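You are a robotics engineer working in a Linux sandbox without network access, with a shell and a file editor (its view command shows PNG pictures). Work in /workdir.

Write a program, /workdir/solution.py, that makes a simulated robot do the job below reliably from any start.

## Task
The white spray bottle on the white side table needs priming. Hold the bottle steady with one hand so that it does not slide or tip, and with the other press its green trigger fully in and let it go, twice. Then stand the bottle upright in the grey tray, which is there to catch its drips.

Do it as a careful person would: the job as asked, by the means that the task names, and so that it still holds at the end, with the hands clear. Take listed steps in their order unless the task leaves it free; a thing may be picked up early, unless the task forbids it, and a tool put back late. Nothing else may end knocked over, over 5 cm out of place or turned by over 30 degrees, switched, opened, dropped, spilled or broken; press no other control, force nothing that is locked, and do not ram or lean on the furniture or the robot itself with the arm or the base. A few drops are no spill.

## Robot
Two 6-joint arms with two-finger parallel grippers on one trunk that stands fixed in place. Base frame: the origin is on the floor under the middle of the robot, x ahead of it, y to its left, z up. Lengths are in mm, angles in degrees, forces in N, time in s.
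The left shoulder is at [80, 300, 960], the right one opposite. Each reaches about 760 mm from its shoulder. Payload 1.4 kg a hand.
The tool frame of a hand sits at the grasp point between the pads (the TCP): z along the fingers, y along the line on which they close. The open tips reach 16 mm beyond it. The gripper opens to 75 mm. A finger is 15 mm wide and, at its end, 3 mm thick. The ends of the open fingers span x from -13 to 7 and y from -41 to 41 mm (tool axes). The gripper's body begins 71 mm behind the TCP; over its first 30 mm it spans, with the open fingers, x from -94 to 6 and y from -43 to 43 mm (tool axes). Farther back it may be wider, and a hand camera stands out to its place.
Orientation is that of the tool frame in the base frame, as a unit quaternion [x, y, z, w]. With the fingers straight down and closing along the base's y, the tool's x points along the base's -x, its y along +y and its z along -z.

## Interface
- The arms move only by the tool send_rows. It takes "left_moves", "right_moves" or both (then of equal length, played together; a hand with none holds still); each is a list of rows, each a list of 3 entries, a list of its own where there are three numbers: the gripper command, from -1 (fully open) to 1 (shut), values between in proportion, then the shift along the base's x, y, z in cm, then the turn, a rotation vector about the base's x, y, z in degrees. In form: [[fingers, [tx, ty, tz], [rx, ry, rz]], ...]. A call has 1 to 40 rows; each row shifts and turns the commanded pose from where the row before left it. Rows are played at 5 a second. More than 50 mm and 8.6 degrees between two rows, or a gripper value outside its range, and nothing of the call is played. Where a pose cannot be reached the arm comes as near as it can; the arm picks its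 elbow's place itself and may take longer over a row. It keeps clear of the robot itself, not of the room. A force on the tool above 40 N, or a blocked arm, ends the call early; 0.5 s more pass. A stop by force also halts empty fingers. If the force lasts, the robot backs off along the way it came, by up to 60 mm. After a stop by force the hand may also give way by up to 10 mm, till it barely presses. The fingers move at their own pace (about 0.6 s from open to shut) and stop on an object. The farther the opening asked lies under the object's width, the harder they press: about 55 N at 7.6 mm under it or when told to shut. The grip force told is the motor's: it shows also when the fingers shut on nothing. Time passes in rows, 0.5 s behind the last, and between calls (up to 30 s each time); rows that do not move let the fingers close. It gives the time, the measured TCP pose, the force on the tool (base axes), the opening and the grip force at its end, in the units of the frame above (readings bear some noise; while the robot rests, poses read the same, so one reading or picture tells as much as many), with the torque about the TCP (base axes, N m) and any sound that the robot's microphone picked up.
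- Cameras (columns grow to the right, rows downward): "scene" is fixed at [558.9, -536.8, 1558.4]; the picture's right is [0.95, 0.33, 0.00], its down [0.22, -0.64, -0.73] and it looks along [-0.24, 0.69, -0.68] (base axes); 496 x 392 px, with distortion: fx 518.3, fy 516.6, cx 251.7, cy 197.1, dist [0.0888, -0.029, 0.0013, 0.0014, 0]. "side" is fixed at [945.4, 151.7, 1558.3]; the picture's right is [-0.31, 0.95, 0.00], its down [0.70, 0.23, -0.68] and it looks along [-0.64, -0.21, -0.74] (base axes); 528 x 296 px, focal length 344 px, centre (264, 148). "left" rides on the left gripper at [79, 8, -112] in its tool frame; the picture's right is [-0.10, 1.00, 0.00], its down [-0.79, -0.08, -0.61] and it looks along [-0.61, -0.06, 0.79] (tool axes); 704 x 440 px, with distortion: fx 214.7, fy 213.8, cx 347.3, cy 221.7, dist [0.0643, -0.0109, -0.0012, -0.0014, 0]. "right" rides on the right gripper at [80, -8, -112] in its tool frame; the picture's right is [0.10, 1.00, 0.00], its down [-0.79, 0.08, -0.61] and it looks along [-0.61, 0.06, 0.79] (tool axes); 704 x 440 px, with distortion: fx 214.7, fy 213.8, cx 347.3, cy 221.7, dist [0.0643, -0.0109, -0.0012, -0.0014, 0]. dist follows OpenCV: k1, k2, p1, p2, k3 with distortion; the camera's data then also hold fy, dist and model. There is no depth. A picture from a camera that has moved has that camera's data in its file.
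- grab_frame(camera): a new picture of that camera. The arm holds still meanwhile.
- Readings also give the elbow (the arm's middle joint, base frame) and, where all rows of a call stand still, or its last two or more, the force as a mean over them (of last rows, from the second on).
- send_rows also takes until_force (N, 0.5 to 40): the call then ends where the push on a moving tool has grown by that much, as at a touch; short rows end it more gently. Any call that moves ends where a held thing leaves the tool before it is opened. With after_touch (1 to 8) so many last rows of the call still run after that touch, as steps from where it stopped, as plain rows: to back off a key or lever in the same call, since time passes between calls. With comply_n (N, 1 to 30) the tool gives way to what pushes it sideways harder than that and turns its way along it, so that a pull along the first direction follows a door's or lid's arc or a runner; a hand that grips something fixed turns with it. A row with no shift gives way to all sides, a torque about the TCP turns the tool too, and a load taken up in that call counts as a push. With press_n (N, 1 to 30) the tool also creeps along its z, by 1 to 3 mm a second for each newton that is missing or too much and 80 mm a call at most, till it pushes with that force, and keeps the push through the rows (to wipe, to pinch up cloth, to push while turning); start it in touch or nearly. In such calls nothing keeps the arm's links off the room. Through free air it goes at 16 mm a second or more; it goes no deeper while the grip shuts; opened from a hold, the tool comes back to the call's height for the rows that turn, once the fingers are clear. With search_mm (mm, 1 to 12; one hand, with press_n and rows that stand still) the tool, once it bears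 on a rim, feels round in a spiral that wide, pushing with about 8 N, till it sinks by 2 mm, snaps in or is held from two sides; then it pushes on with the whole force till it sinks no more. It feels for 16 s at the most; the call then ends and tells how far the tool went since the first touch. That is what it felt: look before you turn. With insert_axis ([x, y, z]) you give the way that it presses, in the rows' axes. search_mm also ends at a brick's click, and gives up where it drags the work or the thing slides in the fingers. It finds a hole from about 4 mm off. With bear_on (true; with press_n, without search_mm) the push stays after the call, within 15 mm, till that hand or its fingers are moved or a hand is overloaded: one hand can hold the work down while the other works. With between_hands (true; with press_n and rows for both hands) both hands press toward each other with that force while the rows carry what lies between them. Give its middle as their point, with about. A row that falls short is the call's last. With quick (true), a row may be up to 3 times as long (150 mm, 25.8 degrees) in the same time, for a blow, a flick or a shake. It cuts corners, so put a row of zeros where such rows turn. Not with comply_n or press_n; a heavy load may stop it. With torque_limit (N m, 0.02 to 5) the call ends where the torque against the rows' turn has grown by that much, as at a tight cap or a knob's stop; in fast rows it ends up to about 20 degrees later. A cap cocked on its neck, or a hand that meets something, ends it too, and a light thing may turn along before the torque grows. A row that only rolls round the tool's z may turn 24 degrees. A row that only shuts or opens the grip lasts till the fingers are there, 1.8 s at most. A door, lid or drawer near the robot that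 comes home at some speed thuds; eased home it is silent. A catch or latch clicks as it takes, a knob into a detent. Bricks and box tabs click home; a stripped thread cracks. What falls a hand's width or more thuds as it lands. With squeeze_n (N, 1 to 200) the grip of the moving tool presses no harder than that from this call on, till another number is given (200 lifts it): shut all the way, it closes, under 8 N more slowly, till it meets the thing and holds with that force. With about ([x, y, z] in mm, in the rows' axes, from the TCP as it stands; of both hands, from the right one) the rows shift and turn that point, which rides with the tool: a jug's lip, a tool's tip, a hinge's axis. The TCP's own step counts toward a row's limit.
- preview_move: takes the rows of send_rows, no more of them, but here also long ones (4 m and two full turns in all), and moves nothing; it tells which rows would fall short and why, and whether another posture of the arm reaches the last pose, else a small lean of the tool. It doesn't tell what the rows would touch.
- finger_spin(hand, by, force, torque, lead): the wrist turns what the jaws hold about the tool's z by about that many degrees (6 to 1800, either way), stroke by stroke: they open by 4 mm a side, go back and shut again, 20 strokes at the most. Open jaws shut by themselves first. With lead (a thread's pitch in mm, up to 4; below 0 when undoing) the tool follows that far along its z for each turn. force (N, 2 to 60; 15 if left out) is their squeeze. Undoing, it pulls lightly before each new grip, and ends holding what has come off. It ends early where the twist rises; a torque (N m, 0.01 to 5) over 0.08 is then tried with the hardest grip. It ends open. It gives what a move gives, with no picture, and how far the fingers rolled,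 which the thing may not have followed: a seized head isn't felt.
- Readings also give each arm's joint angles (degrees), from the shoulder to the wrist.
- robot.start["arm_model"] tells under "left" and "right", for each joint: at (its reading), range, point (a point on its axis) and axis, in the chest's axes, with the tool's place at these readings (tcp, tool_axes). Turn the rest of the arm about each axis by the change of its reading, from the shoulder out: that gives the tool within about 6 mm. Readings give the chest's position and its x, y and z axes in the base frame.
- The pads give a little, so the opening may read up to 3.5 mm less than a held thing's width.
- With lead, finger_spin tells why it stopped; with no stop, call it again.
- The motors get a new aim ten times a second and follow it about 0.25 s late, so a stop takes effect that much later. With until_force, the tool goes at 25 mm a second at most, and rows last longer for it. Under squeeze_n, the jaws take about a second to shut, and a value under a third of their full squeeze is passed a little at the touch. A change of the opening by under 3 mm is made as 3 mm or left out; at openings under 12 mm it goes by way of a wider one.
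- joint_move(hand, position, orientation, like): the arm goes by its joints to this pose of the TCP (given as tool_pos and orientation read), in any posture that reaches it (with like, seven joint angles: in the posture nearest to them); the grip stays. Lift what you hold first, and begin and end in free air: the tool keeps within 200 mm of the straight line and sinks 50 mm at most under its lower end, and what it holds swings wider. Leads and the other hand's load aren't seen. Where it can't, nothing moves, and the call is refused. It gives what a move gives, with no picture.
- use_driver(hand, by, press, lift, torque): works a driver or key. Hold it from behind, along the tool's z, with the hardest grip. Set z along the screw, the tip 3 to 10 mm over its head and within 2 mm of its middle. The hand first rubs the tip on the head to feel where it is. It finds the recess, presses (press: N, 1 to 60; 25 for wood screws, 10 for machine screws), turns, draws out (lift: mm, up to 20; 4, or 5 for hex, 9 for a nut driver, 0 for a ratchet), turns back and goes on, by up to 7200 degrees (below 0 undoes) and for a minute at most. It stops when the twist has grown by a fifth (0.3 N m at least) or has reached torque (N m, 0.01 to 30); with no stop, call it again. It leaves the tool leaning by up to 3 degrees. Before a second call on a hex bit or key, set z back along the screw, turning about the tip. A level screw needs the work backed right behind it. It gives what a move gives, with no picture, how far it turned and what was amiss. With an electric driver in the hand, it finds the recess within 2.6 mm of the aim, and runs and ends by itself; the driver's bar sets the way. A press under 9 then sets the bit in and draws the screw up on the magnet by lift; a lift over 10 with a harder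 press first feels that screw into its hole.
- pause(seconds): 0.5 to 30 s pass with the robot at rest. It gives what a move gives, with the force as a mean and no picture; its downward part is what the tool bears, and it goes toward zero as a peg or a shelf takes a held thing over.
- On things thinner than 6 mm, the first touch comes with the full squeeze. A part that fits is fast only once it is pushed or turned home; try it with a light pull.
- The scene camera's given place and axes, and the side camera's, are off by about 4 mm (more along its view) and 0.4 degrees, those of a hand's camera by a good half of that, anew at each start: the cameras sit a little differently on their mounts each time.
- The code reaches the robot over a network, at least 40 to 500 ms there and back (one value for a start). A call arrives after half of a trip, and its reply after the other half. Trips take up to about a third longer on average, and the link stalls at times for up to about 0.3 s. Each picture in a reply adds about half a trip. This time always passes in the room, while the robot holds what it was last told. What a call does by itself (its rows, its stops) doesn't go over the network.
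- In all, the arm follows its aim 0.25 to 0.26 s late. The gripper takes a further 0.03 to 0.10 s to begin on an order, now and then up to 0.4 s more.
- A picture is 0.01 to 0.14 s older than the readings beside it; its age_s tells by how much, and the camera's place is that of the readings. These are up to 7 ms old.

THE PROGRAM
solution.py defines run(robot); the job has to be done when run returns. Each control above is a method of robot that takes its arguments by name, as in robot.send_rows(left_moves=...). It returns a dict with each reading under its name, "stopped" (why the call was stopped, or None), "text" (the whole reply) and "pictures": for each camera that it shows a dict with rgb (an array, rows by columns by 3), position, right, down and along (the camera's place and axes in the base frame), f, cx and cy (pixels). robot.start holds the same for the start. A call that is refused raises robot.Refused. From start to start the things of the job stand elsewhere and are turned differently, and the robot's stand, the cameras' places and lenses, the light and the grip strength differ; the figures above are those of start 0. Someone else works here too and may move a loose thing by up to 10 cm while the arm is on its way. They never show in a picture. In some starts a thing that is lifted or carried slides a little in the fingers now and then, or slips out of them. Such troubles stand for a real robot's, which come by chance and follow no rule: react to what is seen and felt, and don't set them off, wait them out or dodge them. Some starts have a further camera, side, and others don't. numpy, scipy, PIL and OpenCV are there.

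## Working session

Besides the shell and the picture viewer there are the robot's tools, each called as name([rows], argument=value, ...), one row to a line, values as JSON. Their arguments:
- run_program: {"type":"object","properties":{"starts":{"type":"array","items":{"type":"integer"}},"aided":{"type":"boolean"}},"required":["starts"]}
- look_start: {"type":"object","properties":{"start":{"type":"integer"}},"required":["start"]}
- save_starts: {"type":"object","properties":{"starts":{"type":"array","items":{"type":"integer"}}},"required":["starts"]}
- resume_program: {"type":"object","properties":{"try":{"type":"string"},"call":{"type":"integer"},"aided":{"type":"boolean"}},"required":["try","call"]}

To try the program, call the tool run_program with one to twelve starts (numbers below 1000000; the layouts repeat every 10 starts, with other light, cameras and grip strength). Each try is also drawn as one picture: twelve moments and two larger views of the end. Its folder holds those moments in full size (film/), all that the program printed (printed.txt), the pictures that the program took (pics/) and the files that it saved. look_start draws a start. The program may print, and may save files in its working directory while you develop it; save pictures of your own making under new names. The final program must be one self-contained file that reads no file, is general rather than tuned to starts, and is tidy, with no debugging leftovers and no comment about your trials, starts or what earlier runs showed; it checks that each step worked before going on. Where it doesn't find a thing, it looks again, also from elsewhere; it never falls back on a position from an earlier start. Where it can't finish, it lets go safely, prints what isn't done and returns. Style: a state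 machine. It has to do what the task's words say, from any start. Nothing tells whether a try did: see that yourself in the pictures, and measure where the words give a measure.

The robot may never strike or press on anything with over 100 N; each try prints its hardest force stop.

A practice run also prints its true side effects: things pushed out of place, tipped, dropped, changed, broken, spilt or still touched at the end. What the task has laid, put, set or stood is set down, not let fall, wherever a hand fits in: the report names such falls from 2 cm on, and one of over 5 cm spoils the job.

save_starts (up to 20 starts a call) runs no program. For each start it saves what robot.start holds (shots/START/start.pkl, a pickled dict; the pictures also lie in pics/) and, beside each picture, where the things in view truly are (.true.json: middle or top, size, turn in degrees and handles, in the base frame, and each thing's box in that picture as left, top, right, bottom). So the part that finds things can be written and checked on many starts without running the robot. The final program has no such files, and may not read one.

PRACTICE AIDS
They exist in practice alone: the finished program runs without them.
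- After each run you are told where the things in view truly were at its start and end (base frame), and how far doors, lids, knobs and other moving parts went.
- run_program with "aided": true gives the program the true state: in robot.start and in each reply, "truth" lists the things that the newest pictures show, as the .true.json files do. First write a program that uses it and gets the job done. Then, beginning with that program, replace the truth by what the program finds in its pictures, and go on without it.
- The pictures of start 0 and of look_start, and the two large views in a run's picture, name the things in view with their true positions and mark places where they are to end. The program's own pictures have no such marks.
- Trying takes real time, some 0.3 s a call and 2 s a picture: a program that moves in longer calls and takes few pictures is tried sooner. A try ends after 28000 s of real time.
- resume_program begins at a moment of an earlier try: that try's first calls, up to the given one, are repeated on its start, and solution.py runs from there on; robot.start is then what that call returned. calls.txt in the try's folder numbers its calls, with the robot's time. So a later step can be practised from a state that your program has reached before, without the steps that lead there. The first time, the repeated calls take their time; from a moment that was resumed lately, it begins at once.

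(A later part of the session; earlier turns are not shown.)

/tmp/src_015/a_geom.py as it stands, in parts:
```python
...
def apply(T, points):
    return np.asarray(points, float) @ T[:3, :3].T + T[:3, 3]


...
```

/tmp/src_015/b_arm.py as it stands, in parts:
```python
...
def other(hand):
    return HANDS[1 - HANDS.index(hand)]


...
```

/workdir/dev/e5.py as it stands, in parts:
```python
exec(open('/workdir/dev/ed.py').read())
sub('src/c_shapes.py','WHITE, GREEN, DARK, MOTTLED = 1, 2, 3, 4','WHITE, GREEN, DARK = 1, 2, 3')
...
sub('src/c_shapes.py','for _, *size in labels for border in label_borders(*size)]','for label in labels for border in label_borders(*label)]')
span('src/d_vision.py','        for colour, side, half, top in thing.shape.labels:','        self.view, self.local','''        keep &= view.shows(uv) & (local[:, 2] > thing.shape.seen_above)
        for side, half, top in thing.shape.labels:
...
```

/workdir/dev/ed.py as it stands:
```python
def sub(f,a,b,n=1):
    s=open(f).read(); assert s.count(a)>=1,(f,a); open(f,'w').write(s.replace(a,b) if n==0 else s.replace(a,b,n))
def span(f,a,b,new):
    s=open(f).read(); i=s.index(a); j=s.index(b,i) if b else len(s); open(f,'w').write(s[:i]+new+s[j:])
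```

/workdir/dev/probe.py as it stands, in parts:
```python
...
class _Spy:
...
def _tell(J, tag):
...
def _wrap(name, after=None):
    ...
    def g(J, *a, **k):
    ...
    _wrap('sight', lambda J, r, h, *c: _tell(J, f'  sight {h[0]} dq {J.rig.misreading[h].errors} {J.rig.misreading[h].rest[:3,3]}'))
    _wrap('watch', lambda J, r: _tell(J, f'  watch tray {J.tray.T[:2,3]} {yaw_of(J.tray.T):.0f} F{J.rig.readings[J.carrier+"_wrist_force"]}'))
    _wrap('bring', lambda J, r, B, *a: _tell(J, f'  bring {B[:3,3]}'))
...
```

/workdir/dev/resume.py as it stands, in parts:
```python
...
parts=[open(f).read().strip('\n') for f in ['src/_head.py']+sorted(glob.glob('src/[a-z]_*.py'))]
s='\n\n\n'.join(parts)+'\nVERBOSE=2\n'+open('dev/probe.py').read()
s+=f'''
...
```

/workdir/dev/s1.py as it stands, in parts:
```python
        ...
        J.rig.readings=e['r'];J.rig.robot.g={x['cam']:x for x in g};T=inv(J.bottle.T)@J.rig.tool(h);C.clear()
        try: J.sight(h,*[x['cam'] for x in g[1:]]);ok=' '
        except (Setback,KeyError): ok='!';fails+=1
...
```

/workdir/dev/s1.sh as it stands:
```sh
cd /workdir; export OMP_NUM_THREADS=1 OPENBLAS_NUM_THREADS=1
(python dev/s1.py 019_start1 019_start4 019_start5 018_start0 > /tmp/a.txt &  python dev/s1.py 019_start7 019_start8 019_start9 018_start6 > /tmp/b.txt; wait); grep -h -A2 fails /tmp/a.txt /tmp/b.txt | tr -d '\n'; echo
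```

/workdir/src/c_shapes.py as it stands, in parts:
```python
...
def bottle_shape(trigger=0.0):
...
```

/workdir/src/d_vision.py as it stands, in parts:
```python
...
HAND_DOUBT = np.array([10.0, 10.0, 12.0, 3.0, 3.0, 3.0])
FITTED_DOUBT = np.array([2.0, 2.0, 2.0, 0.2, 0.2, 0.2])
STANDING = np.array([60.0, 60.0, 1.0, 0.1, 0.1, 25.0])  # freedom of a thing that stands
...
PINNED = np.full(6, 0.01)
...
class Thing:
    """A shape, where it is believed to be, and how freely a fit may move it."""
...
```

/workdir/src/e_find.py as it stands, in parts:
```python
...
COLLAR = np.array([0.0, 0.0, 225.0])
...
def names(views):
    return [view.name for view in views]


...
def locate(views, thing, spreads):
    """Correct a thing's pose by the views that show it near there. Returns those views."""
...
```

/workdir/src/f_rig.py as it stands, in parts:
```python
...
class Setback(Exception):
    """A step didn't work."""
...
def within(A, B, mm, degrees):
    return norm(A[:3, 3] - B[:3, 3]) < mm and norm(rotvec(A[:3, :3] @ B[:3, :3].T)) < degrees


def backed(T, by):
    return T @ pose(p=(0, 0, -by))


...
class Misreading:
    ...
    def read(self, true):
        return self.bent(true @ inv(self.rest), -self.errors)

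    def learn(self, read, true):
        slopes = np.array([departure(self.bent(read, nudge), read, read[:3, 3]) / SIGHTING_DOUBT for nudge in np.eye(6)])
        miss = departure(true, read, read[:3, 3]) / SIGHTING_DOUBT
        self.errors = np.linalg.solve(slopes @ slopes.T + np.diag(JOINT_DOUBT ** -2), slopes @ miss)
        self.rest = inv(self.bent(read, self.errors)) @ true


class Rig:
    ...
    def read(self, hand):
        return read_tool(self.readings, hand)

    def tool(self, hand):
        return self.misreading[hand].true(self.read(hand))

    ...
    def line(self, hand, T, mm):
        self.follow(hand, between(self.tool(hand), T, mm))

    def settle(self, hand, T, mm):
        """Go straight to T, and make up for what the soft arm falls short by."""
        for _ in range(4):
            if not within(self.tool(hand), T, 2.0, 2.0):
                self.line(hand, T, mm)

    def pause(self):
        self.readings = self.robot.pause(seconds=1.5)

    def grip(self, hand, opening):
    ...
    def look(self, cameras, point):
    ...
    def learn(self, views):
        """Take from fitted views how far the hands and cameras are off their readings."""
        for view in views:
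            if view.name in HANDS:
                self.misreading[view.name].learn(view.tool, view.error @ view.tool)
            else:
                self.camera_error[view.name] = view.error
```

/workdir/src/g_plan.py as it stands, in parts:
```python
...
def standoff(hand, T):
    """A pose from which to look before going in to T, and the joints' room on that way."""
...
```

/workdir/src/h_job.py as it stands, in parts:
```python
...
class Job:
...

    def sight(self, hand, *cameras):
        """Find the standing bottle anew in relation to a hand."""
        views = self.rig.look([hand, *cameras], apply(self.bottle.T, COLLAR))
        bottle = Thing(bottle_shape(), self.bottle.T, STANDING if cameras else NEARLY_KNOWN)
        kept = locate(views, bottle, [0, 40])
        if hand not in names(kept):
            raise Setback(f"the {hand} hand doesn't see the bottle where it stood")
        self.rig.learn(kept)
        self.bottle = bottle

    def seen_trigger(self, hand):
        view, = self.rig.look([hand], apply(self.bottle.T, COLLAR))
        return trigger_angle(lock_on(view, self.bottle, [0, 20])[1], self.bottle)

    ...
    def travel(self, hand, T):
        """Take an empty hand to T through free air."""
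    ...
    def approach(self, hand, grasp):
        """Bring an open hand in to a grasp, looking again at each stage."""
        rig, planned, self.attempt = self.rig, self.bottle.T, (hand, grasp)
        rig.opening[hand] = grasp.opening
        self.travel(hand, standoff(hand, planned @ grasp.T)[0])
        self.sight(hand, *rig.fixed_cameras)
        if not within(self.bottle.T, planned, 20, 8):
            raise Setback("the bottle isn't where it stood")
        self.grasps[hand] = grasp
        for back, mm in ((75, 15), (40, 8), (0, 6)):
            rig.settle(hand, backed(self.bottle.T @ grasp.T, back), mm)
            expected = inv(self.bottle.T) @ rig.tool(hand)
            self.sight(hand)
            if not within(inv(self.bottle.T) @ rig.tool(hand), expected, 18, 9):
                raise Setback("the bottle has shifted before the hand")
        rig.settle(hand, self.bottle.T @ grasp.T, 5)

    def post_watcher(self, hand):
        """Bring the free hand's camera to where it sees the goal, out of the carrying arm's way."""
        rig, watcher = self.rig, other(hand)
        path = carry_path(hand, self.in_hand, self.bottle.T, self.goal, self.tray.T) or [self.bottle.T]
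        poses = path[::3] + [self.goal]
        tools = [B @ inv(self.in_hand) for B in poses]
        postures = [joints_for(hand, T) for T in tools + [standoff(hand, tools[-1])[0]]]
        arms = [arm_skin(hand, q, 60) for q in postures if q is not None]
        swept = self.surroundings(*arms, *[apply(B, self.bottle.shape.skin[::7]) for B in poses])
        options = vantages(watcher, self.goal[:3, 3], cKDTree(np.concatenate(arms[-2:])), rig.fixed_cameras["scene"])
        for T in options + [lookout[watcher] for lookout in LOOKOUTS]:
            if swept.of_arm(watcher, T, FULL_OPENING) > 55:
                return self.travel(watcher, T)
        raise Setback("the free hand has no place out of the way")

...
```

```bash
cd /workdir && cat > dev/e6.py <<'EOF'
exec(open('/workdir/dev/ed.py').read())
sub('src/d_vision.py','''FITTED_DOUBT =''','''SIGHTED_HAND_DOUBT = np.array([4.0, 4.0, 4.0, 0.4, 0.4, 0.4])
FITTED_DOUBT =''')
span('src/h_job.py','    def sight(self','    def seen_trigger','''    def sight(self, hand):
        """Find the standing bottle anew, and where a hand is in relation to it."""
        bottle = Thing(bottle_shape(), self.bottle.T)
        kept = locate(self.rig.look([hand, *self.rig.fixed_cameras], apply(bottle.T, COLLAR)), bottle, [0, 40])
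        if hand not in names(kept) or not within(bottle.T, self.bottle.T, 20, 8):
            raise Setback(f"the {hand} hand doesn't see the bottle where it stood")
        self.rig.learn(kept)
        self.bottle = bottle

    def close_up(self, hand):
        """Correct a hand's place before the bottle; if its picture is unclear, make sure that the bottle still stands there."""
        rig, collar = self.rig, apply(self.bottle.T, COLLAR)
        view, = rig.look([hand], collar)
        view.doubt = SIGHTED_HAND_DOUBT
        kept = locate([view], Thing(bottle_shape(), self.bottle.T, PINNED), [0, 24])
        if kept and within(kept[0].error @ view.tool, rig.tool(hand), 25, 9):
            return rig.learn(kept)
        bottle = Thing(bottle_shape(), self.bottle.T)
        if not (locate(rig.look([*rig.fixed_cameras, other(hand)], collar), bottle, [0, 20])
                and within(bottle.T, self.bottle.T, 8, 6)):
            raise Setback(f"the bottle has shifted before the {hand} hand")

''')
span('src/h_job.py','        rig, planned, self.attempt = self.rig','    def post_watcher','''        rig, self.attempt = self.rig, (hand, grasp)
        rig.opening[hand] = grasp.opening
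        self.travel(hand, standoff(hand, self.bottle.T @ grasp.T)[0])
        self.sight(hand)
        self.grasps[hand] = grasp
        for back, mm in ((75, 15), (40, 8), (0, 6)):
            rig.settle(hand, backed(self.bottle.T @ grasp.T, back), mm)
            self.close_up(hand)
        rig.settle(hand, self.bottle.T @ grasp.T, 5)

''')
sub('src/h_job.py','''            self.sight(hand)
            if (self.seen_trigger''','''            self.close_up(hand)
            if (self.seen_trigger''')
sub('src/f_rig.py','''                self.line(hand, T, mm)

    def pause''','''                self.line(hand, T, mm)
        if not within(self.tool(hand), T, 8, 6):
            raise Setback(f"the {hand} hand doesn't get to its place")

    def pause''')
sub('dev/s1.py',"try: J.sight(h,*[x['cam'] for x in g[1:]]);ok=' '","J.rig.fixed_cameras=[x['cam'] for x in g[1:]]\n        try: (J.sight if len(g)>1 else J.close_up)(h);ok=' '")
sub('dev/probe.py',"    _wrap('watch'","    _wrap('close_up', lambda J, r, h: _tell(J, f'  close {h[0]} dq {J.rig.misreading[h].errors}'))\n    _wrap('watch'")
EOF
python dev/e6.py; bash dev/s1.sh; cat /tmp/a.txt; grep -v hold /tmp/b.txt
```

```text
fails 1 share pct [53.6 63.7 75.3 83.1] jumps [[ 3.1  0.2] [ 7.7  0.5] [18.6  0.8]]--fails 0 share pct [55.6 63.2 69.3 79.2] jumps [[ 2.6  0.2] [ 5.3  0.4] [10.8  0.8]]
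9/1 hold#11    | 0.87 26.1mm 3.6| 0.88  6.6mm 0.2| 0.84  4.1mm 0.3| 0.84  4.7mm 0.3
9/1 reac#29    | 0.93  8.4mm 2.7| 0.93  4.1mm 0.5| 0.92  1.2mm 0.2| 0.73  2.2mm 0.2
9/1 hold#66    | 0.86  8.3mm 0.9| 0.79  2.5mm 0.1| 0.64  2.1mm 0.1| 0.85  3.0mm 0.1
9/1 reac#88    | 0.88 20.7mm 15.6| 0.85 11.0mm 0.3| 0.86  5.2mm 0.3| 0.78  3.1mm 0.2
9/1 hold#119   | 0.88  8.1mm 1.4| 0.84  3.2mm 0.1| 0.77  1.7mm 0.2| 0.84  2.1mm 0.1
9/1 hold#143   | 0.86  6.5mm 1.1| 0.67  2.7mm 0.1
9/1 hold#162   | 0.64 12.9mm 1.3| 0.74  2.8mm 0.1| 0.76  1.5mm 0.1| 0.78  2.7mm 0.1
9/1 reac#177   | 0.89  9.9mm 0.2| 0.87  5.3mm 0.2| 0.79  4.6mm 0.2| 0.77  5.7mm 0.2
9/1 hold#212   | 0.88  9.7mm 1.7| 0.72  3.1mm 0.1| 0.79  2.0mm 0.1| 0.79  2.5mm 0.1
9/1 reac#229   | 0.93  6.8mm 3.5| 0.86  7.1mm 0.3| 0.84  8.0mm 0.6| 0.80  3.4mm 0.5
9/1 hold#264   | 0.86 29.3mm 3.8| 0.84  4.9mm 0.2| 0.81  3.3mm 0.3| 0.81  4.4mm 0.3
9/1 reac#279   | 0.94  2.3mm 1.1| 0.93  3.6mm 0.4| 0.90  0.6mm 0.1| 0.74  2.4mm 0.1
9/1 hold#316   | 0.85 27.5mm 3.7| 0.89  5.6mm 0.2| 0.79  6.8mm 0.3| 0.81  3.9mm 0.3
9/1 reac#335   | 0.94  3.5mm 0.2| 0.90  1.2mm 0.3| 0.84  0.9mm 0.1| 0.64  0.5mm 0.1
9/1 pick#381   | 0.83 23.8mm 3.0| 0.71  7.8mm 0.6| 0.84  5.0mm 0.4| 0.62  5.1mm 0.4
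9/1 pick#406   | 0.87 24.4mm 2.8| 0.76 10.5mm 0.6| 0.64 10.3mm 0.3|!0.54  0.0mm 0.0
9/1 pick#431   | 0.78 24.4mm 2.4| 0.79  5.4mm 0.6| 0.78  6.9mm 0.4| 0.56  5.7mm 0.4
9/1 pick#459   | 0.87 22.6mm 3.0| 0.80 12.0mm 0.7| 0.69  9.3mm 0.4| 0.60  7.7mm 0.6
9/1 pick#486   | 0.75 22.5mm 2.5| 0.80  7.8mm 0.7| 0.78  4.4mm 0.3| 0.59  5.7mm 0.4
9/1 pick#512   | 0.78 23.3mm 2.9| 0.86 18.6mm 0.8
9/4 hold#10    | 0.87 17.6mm 1.3| 0.82  3.9mm 0.2| 0.76  7.7mm 0.1| 0.82  0.4mm 0.2
9/4 reac#27    | 0.91 10.1mm 1.1| 0.87  6.0mm 0.2| 0.91  2.3mm 0.4| 0.78  2.5mm 0.5
9/4 pick#69    | 0.90 14.8mm 2.3| 0.83  3.6mm 0.1| 0.81  1.1mm 0.1| 0.67  1.9mm 0.2
9/5 hold#10    | 0.86  3.6mm 0.4| 0.83  3.0mm 0.2| 0.70  2.2mm 0.1| 0.74  1.2mm 0.2
9/5 reac#24    | 0.93 11.8mm 1.4| 0.89  3.4mm 0.2| 0.80  0.7mm 0.1| 0.71  1.6mm 0.2
9/5 pick#66    | 0.89  7.3mm 1.2| 0.94  2.3mm 0.2| 0.88  0.5mm 0.2| 0.66  1.3mm 0.2
8/0 hold#10    | 0.90 11.0mm 3.0| 0.87  2.8mm 0.3| 0.88  1.3mm 0.2| 0.91  1.0mm 0.2
8/0 reac#28    | 0.69 15.5mm 1.8| 0.90  1.1mm 0.1| 0.85  2.2mm 0.1| 0.80  2.1mm 0.3
8/0 pick#70    | 0.81 10.0mm 2.3| 0.89  2.3mm 0.2| 0.82  0.8mm 0.3| 0.77  2.0mm 0.2
8/0 pick#146   | 0.78 13.1mm 6.5| 0.91  3.2mm 0.1| 0.84  1.1mm 0.0| 0.63  0.7mm 0.2
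fails 1 share pct [53.6 63.7 75.3 83.1] jumps [[ 3.1  0.2]
 [ 7.7  0.5]
 [18.6  0.8]]
9/7 reac#29    | 0.90 12.4mm 1.8| 0.86  3.3mm 0.3| 0.86  1.9mm 0.3| 0.60  4.8mm 0.3
9/8 reac#31    | 0.81 18.9mm 2.8| 0.81  4.8mm 0.4| 0.90  2.3mm 0.2| 0.83  1.9mm 0.3
9/8 pick#73    | 0.88  8.4mm 1.7| 0.85  2.1mm 0.1| 0.84  1.5mm 0.2| 0.81  2.0mm 0.2
9/8 pick#140   | 0.66 13.9mm 5.5| 0.68 10.0mm 0.7| 0.69  8.5mm 0.2
9/8 pick#164   | 0.83  3.0mm 5.2| 0.80  7.6mm 0.8| 0.71  4.6mm 0.3
9/8 pick#190   | 0.58 14.6mm 4.1| 0.73 10.8mm 0.6| 0.68  5.3mm 0.4| 0.56  2.2mm 0.4
9/8 pick#357   | 0.79 23.0mm 2.7| 0.71  7.0mm 0.5| 0.69  3.4mm 0.4| 0.66  3.3mm 0.4
9/9 reac#30    | 0.91  6.0mm 0.6| 0.86  3.1mm 0.2| 0.79  5.4mm 0.0| 0.69  1.8mm 0.3
9/9 pick#79    | 0.81  3.6mm 1.0| 0.76  2.1mm 0.3| 0.65  1.6mm 0.2| 0.58  1.2mm 0.4
8/6 reac#26    | 0.95  3.4mm 1.5| 0.92  1.1mm 0.1| 0.89  2.5mm 0.1| 0.76  1.0mm 0.1
8/6 pick#67    | 0.89  5.9mm 0.6| 0.90  1.8mm 0.2| 0.82  0.7mm 0.2| 0.68  0.4mm 0.3
8/6 pick#161   | 0.84  5.9mm 0.6| 0.90  4.1mm 0.1| 0.78  0.7mm 0.1| 0.59  0.7mm 0.4
fails 0 share pct [55.6 63.2 69.3 79.2] jumps [[ 2.6  0.2]
 [ 5.3  0.4]
 [10.8  0.8]]
```

```bash
cd /workdir && sed -i 's/SIGHTED_HAND_DOUBT = np.array(\[4.0, 4.0, 4.0, 0.4, 0.4, 0.4\])/SIGHTED_HAND_DOUBT = np.array([4.0, 4.0, 4.0, 0.7, 0.7, 0.7])/' src/d_vision.py; grep -v "bring\|sight" runs/019_start8/detail.txt | sed -n 12,70p | cut -c1-210
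```

```text
   angle 0.0
#57 84s let_go B [415.7 -39.5 819.7] -21 t0.0 | true [410.9 -44.2 820. ] -21 t0 | l [ 2.3 -1.6 -1.2] [-0.6  0.2 -0.2] w55.9 f57.8 | r [-0.4 -1.4 -1.1] [-0.2 -0.1  1. ] w74.9 f0.2
#67 112s withdraw B [415.7 -39.5 819.7] -21 t0.0 | true [411.9 -43.2 820. ] -21 t0
#71 112s survey B [415.7 -37.  819.6] -22 t0.0 | true [411.9 -43.2 820. ] -21 t0
#71 plan left az0/p30/w30 (array([415.7, -37. , 820. ]), -7)
   tray [631.4 -19.5] 59 stamp [622. 152. 820.]
#93 164s pick B [415.5 -37.1 819.5] -21 t0.0 | true [411.9 -44.2 820. ] -21 t0 | l [ 0.2 -0.1  0.6] [-0.   0.2 -0.3] w31.7 f57.5
#100 170s lift B [414.3 -37.7 838.2] -21 t0.3 | true [409.9 -44.2 836. ] -21 t1 | l [ 0.2 -0.1  0.6] [-0.   0.2 -0.3] w31.7 f58.3
#104 170s   watch tray [631.6 -20. ] 60 F[-0.2, 1.1, -9.6] B [412.3 -35.7 835.3] -21 t1.1 | true [409.9 -44.2 836. ] -21 t1 | l [ 2.5  0.7 -2.4] [ 0.6 -0.  -0.2] w31.7 f58.3
#104 170s take_aim B [412.3 -35.7 835.3] -21 t1.1 | true [409.9 -44.2 836. ] -21 t1 | l [ 2.5  0.7 -2.4] [ 0.6 -0.  -0.2] w31.7 f58.3
#109 178s   slid! B [418.9 -41.4 843.9] -11 t1.0 | true [414.8 -46.5 844. ] -12 t1 | l [ 2.5  0.7 -2.4] [ 0.6 -0.  -0.2] w31.7 f58.4
#109 178s carry B [418.9 -41.4 843.9] -11 t1.0 | true [414.8 -46.5 844. ] -12 t1 | l [ 2.5  0.7 -2.4] [ 0.6 -0.  -0.2] w31.7 f58.4
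#113 178s   watch tray [631.9 -19.7] 59 F[-2.9, 5.3, -11.7] B [420.9 -41.4 843.6] -10 t0.9 | true [414.8 -46.5 844. ] -12 t1 | l [ 2.9  0.7 -2.8] [ 0.5 -0.6 -0.3] w31.7 f58.4
#113 178s take_aim B [420.9 -41.4 843.6] -10 t0.9 | true [414.8 -46.5 844. ] -12 t1 | l [ 2.9  0.7 -2.8] [ 0.5 -0.6 -0.3] w31.7 f58.4
#127 192s   watch tray [632.  -19.8] 59 F[-0.3, 0.7, -0.7] B [416.2 -39.5 819.1] -8 t0.4 | true [411.7 -45.7 820. ] -8 t1 | l [ 5.1  0.3 -3.2] [-0.5 -0.1 -0.3] w31.7 f58.4
#127 192s lower B [416.2 -39.5 819.1] -8 t0.4 | true [411.7 -45.7 820. ] -8 t1 | l [ 5.1  0.3 -3.2] [-0.5 -0.1 -0.3] w31.7 f58.4
#132 209s withdraw B [416.2 -39.5 819.1] -8 t0.4 | true [410.7 -47.7 820. ] -8 t0
#137 214s survey B [415.8 -40.3 819.5] -8 t0.0 | true [410.7 -47.7 820. ] -8 t0
#137 plan right az0/p20/w30 (array([632.2, -18.4, 823. ]), 59)
   tray [632.2 -18.4] 59 stamp [630. 160. 820.]
PICK: the right hand doesn't see the bottle where it stood
#151 254s recover B [417.1 -40.8 819.3] -8 t0.0 | true [410.7 -47.7 820. ] -8 t0 | r [  2.4   0.4 -38.7] [ 0.   0.4 -0.2] w66.0 f0.0
#157 271s withdraw B [417.1 -40.8 819.3] -8 t0.0 | true [410.7 -47.7 820. ] -8 t0
#161 271s survey B [416.4 -40.8 819.7] -8 t0.0 | true [410.7 -47.7 820. ] -8 t0
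#161 plan right az0/p10/w30 (array([633.6, -19.1, 822.9]), 59)
   tray [633.6 -19.1] 59 stamp [622. 152. 820.]
PICK: the right hand doesn't see the bottle where it stood
#177 316s recover B [416.7 -40.1 819.6] -8 t0.0 | true [410.7 -47.7 820. ] -8 t0 | r [  3.2  -0.5 -39.6] [ 0.2  0.3 -0.7] w66.0 f0.1
#183 333s withdraw B [416.7 -40.1 819.6] -8 t0.0 | true [410.7 -47.7 820. ] -8 t0
#187 333s survey B [416.5 -40.4 819.9] -8 t0.0 | true [410.7 -47.7 820. ] -8 t0
#187 plan right az0/p20/w30 (array([633.4, -18.8, 823. ]), 59)
   tray [633.4 -18.8] 59 stamp [630. 152. 820.]
#204 378s pick B [417.7 -40.5 819.8] -8 t0.0 | true [411.7 -47.7 820. ] -8 t0 | r [1.  0.6 0.5] [-0.2  0.3 -0. ] w31.9 f57.7
#212 386s lift B [417.2 -39.6 837.1] -7 t0.1 | true [412.7 -47.7 837. ] -8 t1 | r [1.  0.6 0.5] [-0.2  0.3 -0. ] w31.9 f57.1
#216 386s   watch tray [633.1 -20.1] 59 F[1.1, 2.7, -10.0] B [417.5 -41.7 836.2] -7 t0.4 | true [412.7 -47.7 837. ] -8 t1 | r [ 0.2  1.6 -0.1] [-0.1  0.4  0.4] w31.9 f57.1
#216 386s take_aim B [417.5 -41.7 836.2] -7 t0.4 | true [412.7 -47.7 837. ] -8 t1 | r [ 0.2  1.6 -0.1] [-0.1  0.4  0.4] w31.9 f57.1
#218 391s   slid! B [432.1 -30.1 848. ] -5 t1.4 | true [425.7 -39.8 850. ] -5 t1 | r [ 0.2  1.6 -0.1] [-0.1  0.4  0.4] w31.9 f58.1
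#218 391s carry B [432.1 -30.1 848. ] -5 t1.4 | true [425.7 -39.8 850. ] -5 t1 | r [ 0.2  1.6 -0.1] [-0.1  0.4  0.4] w31.9 f58.1
#222 391s   watch tray [632.6 -20.3] 59 F[-3.2, -2.3, -9.3] B [432.9 -30.6 848.5] -5 t1.5 | true [425.7 -39.8 850. ] -5 t1 | r [0.4 1.6 0.6] [-0.1  0.8  0.5] w31.9 f58.1
#222 391s take_aim B [432.9 -30.6 848.5] -5 t1.5 | true [425.7 -39.8 850. ] -5 t1 | r [0.4 1.6 0.6] [-0.1  0.8  0.5] w31.9 f58.1
#227 400s   slid! B [435.8 -30.  828.9] -2 t1.3 | true [433.7 -35.9 830. ] -2 t2 | r [0.4 1.6 0.6] [-0.1  0.8  0.5] w31.9 f58.2
#227 400s carry B [435.8 -30.  828.9] -2 t1.3 | true [433.7 -35.9 830. ] -2 t2 | r [0.4 1.6 0.6] [-0.1  0.8  0.5] w31.9 f58.2
#231 400s   watch tray [632.1 -20.6] 59 F[-4.3, -3.3, -8.3] B [435.3 -30.9 828.4] -2 t1.4 | true [433.7 -35.9 830. ] -2 t2 | r [-0.2  1.9  0.7] [-0.3  0.8  0.6] w31.9 f58.2
#231 400s take_aim B [435.3 -30.9 828.4] -2 t1.4 | true [433.7 -35.9 830. ] -2 t2 | r [-0.2  1.9  0.7] [-0.3  0.8  0.6] w31.9 f58.2
#235 408s   slid! B [454.7 -18.1 847.8] 1 t1.2 | true [443.7 -26.  852. ] 1 t1 | r [-0.2  1.9  0.7] [-0.3  0.8  0.6] w31.4 f54.0
#235 408s carry B [454.7 -18.1 847.8] 1 t1.2 | true [443.7 -26.  852. ] 1 t1 | r [-0.2  1.9  0.7] [-0.3  0.8  0.6] w31.4 f54.0
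#239 408s   watch tray [631.8 -20.7] 59 F[-6.1, -4.7, -10.8] B [451.3 -18.  850.2] 1 t1.6 | true [443.7 -26.  852. ] 1 t1 | r [0.6 2.8 5.7] [0.3 1.1 0.5] w31.4 f54.0
#239 408s take_aim B [451.3 -18.  850.2] 1 t1.6 | true [443.7 -26.  852. ] 1 t1 | r [0.6 2.8 5.7] [0.3 1.1 0.5] w31.4 f54.0
#244 417s   slid! B [449.3 -20.6 825.2] 4 t2.3 | true [448.7 -24.2 825. ] 4 t2 | r [0.6 2.8 5.7] [0.3 1.1 0.5] w31.4 f54.8
#244 417s carry B [449.3 -20.6 825.2] 4 t2.3 | true [448.7 -24.2 825. ] 4 t2 | r [0.6 2.8 5.7] [0.3 1.1 0.5] w31.4 f54.8
#248 417s   watch tray [631.7 -20.9] 59 F[-5.0, -4.2, -10.1] B [449.6 -20.6 824.7] 4 t2.1 | true [448.7 -24.2 825. ] 4 t2 | r [-0.1  2.3  6.2] [0.  1.4 0.5] w31.4 f54.8
#248 417s take_aim B [449.6 -20.6 824.7] 4 t2.1 | true [448.7 -24.2 825. ] 4 t2 | r [-0.1  2.3  6.2] [0.  1.4 0.5] w31.4 f54.8
#253 425s   slid! B [470.   -7.4 848.2] 7 t1.0 | true [464.7 -15.3 850. ] 7 t1 | r [-0.1  2.3  6.2] [0.  1.4 0.5] w31.4 f54.7
#253 425s carry B [470.   -7.4 848.2] 7 t1.0 | true [464.7 -15.3 850. ] 7 t1 | r [-0.1  2.3  6.2] [0.  1.4 0.5] w31.4 f54.7
#257 425s   watch tray [631.6 -20.5] 59 F[-7.3, -5.6, -10.9] B [470.3  -8.2 849.3] 7 t0.8 | true [464.7 -15.3 850. ] 7 t1 | r [0.9 1.5 6.7] [-0.6  1.5  0.8] w31.4 f54.7
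#257 425s take_aim B [470.3  -8.2 849.3] 7 t0.8 | true [464.7 -15.3 850. ] 7 t1 | r [0.9 1.5 6.7] [-0.6  1.5  0.8] w31.4 f54.7
#261 433s   slid! B [474.1  -5.6 826.5] 10 t1.5 | true [473.7 -11.4 826. ] 11 t2 | r [0.9 1.5 6.7] [-0.6  1.5  0.8] w31.4 f54.9
#261 433s carry B [474.1  -5.6 826.5] 10 t1.5 | true [473.7 -11.4 826. ] 11 t2 | r [0.9 1.5 6.7] [-0.6  1.5  0.8] w31.4 f54.9
#265 433s   watch tray [631.4 -21. ] 59 F[-5.2, -4.2, -8.8] B [475.1  -6.2 826.2] 10 t1.3 | true [473.7 -11.4 826. ] 11 t2 | r [0.7 1.8 6.4] [-0.7  1.7  1. ] w31.4 f54.9
```

```bash
cd /workdir && for r in 019_start4 019_start9 018_start0; do echo $r; grep "bring\|slid\|lower\|take_aim" runs/$r/detail.txt | sed -E 's/#([0-9]+) [0-9]+s +/\1 /; s/\| [lr] .*//; s/ +/ /g; s/ B .*\| true/ >/' | awk '{printf "%s; ", $0} END{print ""}' | cut -c1-2300; done;  grep -v "sight" runs/019_start8/detail.txt | sed -n '/^#218/,/^#244/p' | cut -c1-130;  grep -v "sight" runs/019_start8/detail.txt | grep -B6 -A8 "isn't free" | cut -c1-180
```

```text
019_start4
93 bring [417.7 -92.3 838. ] > [414. -92. 835.] -27 t1 ; 97 take_aim > [414. -92. 835.] -27 t1 ; 98 bring [416. -93.3 838. ] > [416. -94. 840.] -27 t0 ; 99 bring [433.4 -93.1 838. ] > [429. -89.8 843. ] -30 t1 ; 101 bring [450.4 -91.2 838. ] > [450.1 -90.7 852. ] -34 t2 ; 102 slid! > [450.1 -90.7 852. ] -34 t2 ; 106 take_aim > [450.1 -90.7 852. ] -34 t2 ; 109 bring [449.2 -90.3 838. ] > [448.1 -91.7 840. ] -34 t0 ; 110 bring [466.2 -87.3 838. ] > [464.2 -83.6 839. ] -37 t1 ; 111 slid! > [464.2 -83.6 839. ] -37 t1 ; 115 take_aim > [464.2 -83.6 839. ] -37 t1 ; 115 bring [466.2 -85.2 838. ] > [464.2 -83.6 839. ] -37 t1 ; 116 bring [483.3 -80.6 838. ] > [481.2 -77.5 841. ] -40 t0 ; 118 bring [499.6 -74. 838. ] > [500.3 -70.4 840. ] -44 t0 ; 119 slid! > [500.3 -70.4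 840. ] -44 t0 ; 123 take_aim > [500.3 -70.4 840. ] -44 t0 ; 123 bring [501.7 -73.1 838. ] > [500.3 -70.4 840. ] -44 t0 ; 125 bring [510.1 -68.9 861. ] > [508.4 -67.3 865. ] -46 t0 ; 129 take_aim > [508.4 -67.3 865. ] -46 t0 ; 132 bring [509.5 -70.3 838. ] > [508.4 -67.3 842. ] -46 t0 ; 135 bring [510.4 -69.9 861. ] > [508.4 -67.3 862. ] -46 t1 ; 139 take_aim > [508.4 -67.3 862. ] -46 t1 ; 140 bring [511.6 -70.9 861. ] > [509.4 -67.3 864. ] -46 t1 ; 141 bring [526.5 -61.4 861. ] > [524.5 -56.2 888. ] -50 t2 ; 143 bring [540.1 -50. 861. ] > [536.6 -43.2 860. ] -53 t1 ; 145 bring [551.9 -37.4 861. ] > [552.7 -33.1 873. ] -57 t1 ; 147 bring [562.6 -23.2 861. ] > [560.9 -17. 865. ] -60 t1 ; 149 bring [571.5 -8.3 861. ] > [572. -3. 869.] -63 t0 ; 151 bring [579.3 7.8 861. ] > [579.1 15.1 868. ] -67 t1 ; 153 bring [585.6 24.1 861. ] > [586.2 31.1 868. ] -69 t0 ; 155 bring [588.7 33.8 861. ] > [589.3 40.2 869. ] -71 t0 ; 164 bring [588.5 35.4 861. ] > [587.3 41.2 858. ] -71 t0 ; 164 take_aim > [587.3 41.2 858. ] -71 t0 ; 170 bring [588.3 35. 861. ] > [585.3 38.2 864. ] -71 t0 ; 170 take_aim > [585.3 38.2 864. ] -71 t0 ; 174 take_aim > [585.3 38.2 864. ] -71 t0 ; 179 bring [588. 36.2 846.6] > [584.3 36.2 852. ] -72 t1 ; 182 bring [588. 36.2 831.6] > [583.3 36.2 838. ] -72 t0 ; 185 bring [588. 36.2 816.6] > [584.3 36.2 829. ] -72 t1 ; 193 lower > [582.3 37.2 823. ] -72 t1 ; 
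019_start9
103 bring [483.7 -42.4 838. ] > [481.2 -42.5 834. ] -168 t1 ; 107 take_aim > [481.2 -42.5 834. ] -168 t1 ; 109 bring [482.3 -38.2 838. ] > [483.2 -41.5 840. ] -168 t1 ; 110 bring [497.9 -30.1 838. ] > [493.2 -36.4 831. ] -166 t0 ; 111 slid! > [493.2 -36.4 831. ] -166 t0 ; 115 take_aim > [493.2 -36.4 831. ] -166 t0 ; 116 bring [493.2 -33.1 838. ] > [495.2 -35.4 833. ] -166 t0 ; 117 bring [508.8 -25.7 838. ] > [510.2 -28.4 840. ] -164 t1 ; 118 slid! > [510.2 -28.4 840. ] -164 t1 ; 122 take_aim > [510.2 -28.4 840. ] -164 t1 ; 123 bring [508.3 -24.2 838. ] > [511.2 -27.4 834. ] -164 t1 ; 124 bring [524.9 -17.3 838. ] > [525.2 -22.3 836. ] -162 t1 ; 125 slid! > [525.2 -22.3 836. ] -162 t1 ; 129 take_aim > [525.2 -22.3 836. ] -162 t1 ; 130 bring [524.5 -20. 838. ] > [526.2 -22.3 834. ] -162 t0 ; 131 bring [540.9 -14.1 838. ] > [541.2 -16.2 835. ] -160 t1 ; 132 slid! > [541.2 -16.2 835. ] -160 t1 ; 136 take_aim > [541.2 -16.2 835. ] -160 t1 ; 137 bring [539.9 -14. 838. ] > [542.2 -17.2 833. ] -160 t1 ; 138 bring [557.2 -9. 838. ] > [559.1 -12.1 834. ] -157 t1 ; 139 slid! > [559.1 -12.1 834. ] -157 t1 ; 143 take_aim > [559.1 -12.1 834. ] -157 t1 ; 143 bring [557.1 -8.8 838. ] > [559.1 -12.1 834. ] -157 t1 ; 144 bring [574. -5.2 838. ] > [576.1 -8. 834. ] -155 t1 ; 145 slid! > [576.1 -8. 834. ] -155 t1 ; 149 take_aim > [576.1 -8. 834. ] -155 t1 ; 149 bring [574.5 -4.3 838. ] > [576.1 -8. 834. ] -155 t1 ; 150 bring [590.9 -2.2 861. ] > [593. -4. 859.] -153 t1 ; 154 take_aim > [593. -4. 859.] -153 t1 ; 154 bring [593. -1.3 861. ] > [593. -4. 859.] -153 t1 ; 155 bring [611. -1.2 861. ] > [611. -5.8 857. ] -150 t1 ; 156 slid! > [611. -5.8 857. ] -150 t1 ; 160 take_aim > [611. -5.8 857. ] -150 t1 ; 162 bring [611.7 -2. 861. ] > [612. -5.8 857. ] -150 t1 ; 163 bring [629.5 -3.6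 861. ] > [630. -5.8 862. ] -148 t1 ; 164 slid! > [630. -5.8 862. ] -148 t1 ; 168 take_aim > [630. -5.8 862. ] -148 t1 ; 170 bring [628.9 -2. 861. ] > [629. -6.8 859. ] -148 t1 ; 171 bring [645.6 -5.9 861. ] > [644.9 -9.7 857. ] -145 t0 ; 172 slid! > [644.9 -9.7 857. ] -145 t0 ; 176 take_aim > [644.9 -9.7 857. ] -145 t0 ; 177 bring [646.5 -5.1 861. ] > [645.9 -10.7 857. ] -145 t1 ; 178 bring [662.5 -11.7 861. ] > [663.8 -16.6 860. ] -142 t1 ; 179 slid! > [663.8 -16.6 860. ] -142 t1 ; 183 take_aim > [66
018_start0
92 bring [ 412.1 -116.3 838. ] > [ 415. -116.1 836. ] 29 t1 ; 96 take_aim > [ 415. -116.1 836. ] 29 t1 ; 97 bring [ 413.9 -117.5 838. ] > [ 415. -117.1 840. ] 29 t0 ; 98 bring [ 414.9 -117.1 838. ] > [ 416.9 -118. 841. ] 25 t1 ; 100 bring [ 415.3 -116.8 838. ] > [ 416.8 -118.7 839. ] 19 t1 ; 102 bring [ 415.2 -116.7 838. ] > [ 419.8 -118.6 836. ] 14 t1 ; 103 slid! > [ 419.8 -118.6 836. ] 14 t1 ; 107 take_aim > [ 419.8 -118.6 836. ] 14 t1 ; 108 bring [ 418.4 -118.3 838. ] > [ 419.8 -114.6 837. ] 14 t0 ; 109 bring [ 416.5 -117.7 838. ] > [ 420.7 -117.3 842. ] 8 t1 ; 110 slid! > [ 420.7 -117.3 842. ] 8 t1 ; 117 bring [ 411.7 -116.6 838. ] > [ 414.7 -115. 836. ] 0 t1 ; 117 take_aim > [ 414.7 -115. 836. ] 0 t1 ; 121 take_aim > [ 414.7 -115. 836. ] 0 t1 ; 123 bring [ 411.7 -116.6 832. ] > [ 413.7 -114. 833. ] -1 t0 ; 126 bring [ 411.7 -116.6 817. ] > [ 413.7 -114. 820. ] -1 t0 ; 133 lower > [ 413.7 -114. 820. ] -1 t0 ; 167 bring [ 412.3 -116.1 838. ] > [ 413.7 -116. 836. ] -1 t1 ; 171 take_aim > [ 413.7 -116. 836. ] -1 t1 ; 172 bring [ 412.3 -119.2 838. ] > [ 413.7 -118. 837. ] -1 t0 ; 173 bring [ 429. -111.5 838. ] > [ 425.7 -114. 831. ] 0 t1 ; 174 slid! > [ 425.7 -114. 831. ] 0 t1 ; 178 take_aim > [ 425.7 -114. 831. ] 0 t1 ; 180 bring [ 422.5 -116.5 838. ] > [ 424.7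 -116. 840. ] 0 t1 ; 181 bring [ 437.9 -108.7 838. ] > [ 441.7 -107.9 840. ] -2 t1 ; 183 bring [454.1 -99.3 838. ] > [454.7 -95.8 835. ] -5 t1 ; 185 bring [469.4 -89.1 838. ] > [468.7 -87.7 835. ] -8 t2 ; 187 bring [483.7 -78.3 838. ] > [482.7 -75.6 835. ] -11 t2 ; 189 bring [496.9 -66.7 838. ] > [493.8 -66.4 835. ] -14 t3 ; 191 bring [509.2 -54.4 838. ] > [505.8 -51.3 835. ] -17 t3 ; 193 bring [520.5 -41.4 838. ] > [516.9 -41.2 833. ] -21 t4 ; 194 slid! > [516.9 -41.2 833. ] -21 t4 ; 198 take_aim > [516.9 -41.2 833. ] -21 t4 ; 200 bring [518.5 -40.9 838. ] > [520.9 -37.2 837. ] -21 t1 ; 201 bring [530.3 -27.4 838. ] > [530.9 -29.1 839. ] -24 t1 ; 205 bring [534.2 -22.3 861. ] > [534.9 -24. 864. ] -26 t1 ; 209 take_aim > [534.9 -24. 864. ] -26 t1 ; 213 bring [532.8 -24.4 838. ] > [535.9 -22. 844. ] -26 t1 ; 215 bring [534.7 -21.8 861. ] > [537. -20. 863.] -27 t0 ; 219 take_aim > [537. -20. 863.] -27 t0 ; 221 bring [534.5 -21.7 861. ] > [538. -20. 864.] -27 t0 ; 222 bring [543.5 -7. 861. ] > [547. -4.8 8
#218 391s   slid! B [432.1 -30.1 848. ] -5 t1.4 | true [425.7 -39.8 850. ] -5 t1 | r [ 0.2  1.6 -0.1] [-0.1  0.4  0.4] w31.9 f58.1
#218 391s carry B [432.1 -30.1 848. ] -5 t1.4 | true [425.7 -39.8 850. ] -5 t1 | r [ 0.2  1.6 -0.1] [-0.1  0.4  0.4] w31.9 f58.1
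#222 391s   watch tray [632.6 -20.3] 59 F[-3.2, -2.3, -9.3] B [432.9 -30.6 848.5] -5 t1.5 | true [425.7 -39.8 850. ] -5 t1 | r [0.
#222 391s take_aim B [432.9 -30.6 848.5] -5 t1.5 | true [425.7 -39.8 850. ] -5 t1 | r [0.4 1.6 0.6] [-0.1  0.8  0.5] w31.9 f58.1
#225 399s   bring [428.6 -34.6 838. ] B [430.5 -34.2 839.3] -5 t0.3 | true [424.7 -41.8 840. ] -5 t1 | r [0.4 1.6 0.6] [-0.1  0.8 
#226 400s   bring [443.9 -25.3 838. ] B [435.8 -30.  828.9] -2 t1.3 | true [433.7 -35.9 830. ] -2 t2 | r [0.4 1.6 0.6] [-0.1  0.8 
#227 400s   slid! B [435.8 -30.  828.9] -2 t1.3 | true [433.7 -35.9 830. ] -2 t2 | r [0.4 1.6 0.6] [-0.1  0.8  0.5] w31.9 f58.2
#227 400s carry B [435.8 -30.  828.9] -2 t1.3 | true [433.7 -35.9 830. ] -2 t2 | r [0.4 1.6 0.6] [-0.1  0.8  0.5] w31.9 f58.2
#231 400s   watch tray [632.1 -20.6] 59 F[-4.3, -3.3, -8.3] B [435.3 -30.9 828.4] -2 t1.4 | true [433.7 -35.9 830. ] -2 t2 | r [-0
#231 400s take_aim B [435.3 -30.9 828.4] -2 t1.4 | true [433.7 -35.9 830. ] -2 t2 | r [-0.2  1.9  0.7] [-0.3  0.8  0.6] w31.9 f58.
#233 407s   bring [439.9 -27.6 838. ] B [440.6 -26.6 835.2] -1 t0.4 | true [437.7 -32.9 837. ] -2 t1 | r [-0.2  1.9  0.7] [-0.3  0
#234 408s   bring [455. -19. 838.] B [454.7 -18.1 847.8] 1 t1.2 | true [443.7 -26.  852. ] 1 t1 | r [-0.2  1.9  0.7] [-0.3  0.8  0
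#235 408s   slid! B [454.7 -18.1 847.8] 1 t1.2 | true [443.7 -26.  852. ] 1 t1 | r [-0.2  1.9  0.7] [-0.3  0.8  0.6] w31.4 f54.0
#235 408s carry B [454.7 -18.1 847.8] 1 t1.2 | true [443.7 -26.  852. ] 1 t1 | r [-0.2  1.9  0.7] [-0.3  0.8  0.6] w31.4 f54.0
#239 408s   watch tray [631.8 -20.7] 59 F[-6.1, -4.7, -10.8] B [451.3 -18.  850.2] 1 t1.6 | true [443.7 -26.  852. ] 1 t1 | r [0.6
#239 408s take_aim B [451.3 -18.  850.2] 1 t1.6 | true [443.7 -26.  852. ] 1 t1 | r [0.6 2.8 5.7] [0.3 1.1 0.5] w31.4 f54.0
#242 416s   bring [446.7 -22.2 838. ] B [449.1 -21.2 839.5] 2 t0.4 | true [443.7 -28.  841. ] 1 t0 | r [0.6 2.8 5.7] [0.3 1.1 0.5]
#243 417s   bring [461.8 -14.3 838. ] B [449.3 -20.6 825.2] 4 t2.3 | true [448.7 -24.2 825. ] 4 t2 | r [0.6 2.8 5.7] [0.3 1.1 0.5]
#244 417s   slid! B [449.3 -20.6 825.2] 4 t2.3 | true [448.7 -24.2 825. ] 4 t2 | r [0.6 2.8 5.7] [0.3 1.1 0.5] w31.4 f54.8
#295 466s   bring [508.2   7.1 861. ] B [510.6   8.4 862.3] 19 t0.3 | true [505.8   3.3 863. ] 19 t0 | r [-0.   1.5 11.7] [-1.4  2.9  1.7] w30.7 f49.9
#296 467s   bring [524.7  11.9 861. ] B [515.3   9.3 848.4] 22 t1.7 | true [514.9   4.1 848. ] 23 t2 | r [-0.   1.5 11.7] [-1.4  2.9  1.7] w30.7 f50.0
#297 467s   slid! B [515.3   9.3 848.4] 22 t1.7 | true [514.9   4.1 848. ] 23 t2 | r [-0.   1.5 11.7] [-1.4  2.9  1.7] w30.7 f50.0
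#297 467s carry B [515.3   9.3 848.4] 22 t1.7 | true [514.9   4.1 848. ] 23 t2 | r [-0.   1.5 11.7] [-1.4  2.9  1.7] w30.7 f50.0
#301 467s   watch tray [631.2 -21.6] 60 F[-8.9, -5.6, -10.8] B [515.7   8.5 846.8] 22 t1.4 | true [514.9   4.1 848. ] 23 t2 | r [-1.7  2.  11.7] [-1.4  3.1  1.8] w30.7 f50.0
#301 467s take_aim B [515.7   8.5 846.8] 22 t1.4 | true [514.9   4.1 848. ] 23 t2 | r [-1.7  2.  11.7] [-1.4  3.1  1.8] w30.7 f50.0
CARRY: the way to set the bottle down isn't free
#306 474s   watch tray [631.2 -21.9] 60 F[-5.8, -3.0, -9.7] B [516.6   8.5 847.4] 22 t1.4 | true [515.9   4.1 849. ] 23 t2 | r [-1.8  2.4 11.4] [-1.4  3.   1.7] w30.7 f49.9
#306 474s recover B [516.6   8.5 847.4] 22 t1.4 | true [515.9   4.1 849. ] 23 t2 | r [-1.8  2.4 11.4] [-1.4  3.   1.7] w30.7 f49.9
#309 480s   bring [522.    9.3 861. ] B [524.1   9.  859.1] 22 t0.2 | true [520.9   4.1 861. ] 23 t1 | r [-1.8  2.4 11.4] [-1.4  3.   1.7] w30.7 f49.8
#310 481s   bring [510.9  -3.7 861. ] B [512.5  -1.8 864.6] 22 t0.2 | true [508.9  -4.9 867. ] 23 t0 | r [-1.8  2.4 11.4] [-1.4  3.   1.7] w30.7 f50.1
#311 481s   slid! B [512.5  -1.8 864.6] 22 t0.2 | true [508.9  -4.9 867. ] 23 t0 | r [-1.8  2.4 11.4] [-1.4  3.   1.7] w30.7 f50.1
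#311 481s carry B [512.5  -1.8 864.6] 22 t0.2 | true [508.9  -4.9 867. ] 23 t0 | r [-1.8  2.4 11.4] [-1.4  3.   1.7] w30.7 f50.1
#315 481s   watch tray [631.1 -22. ] 59 F[6.5, 5.6, -4.6] B [512.2  -1.2 866. ] 22 t0.3 | true [508.9  -4.9 867. ] 23 t0 | r [-0.3  1.3 11.3] [-1.5  2.8  1.8] w30.7 f50.1
#315 481s take_aim B [512.2  -1.2 866. ] 22 t0.3 | true [508.9  -4.9 867. ] 23 t0 | r [-0.3  1.3 11.3] [-1.5  2.8  1.8] w30.7 f50.1
```

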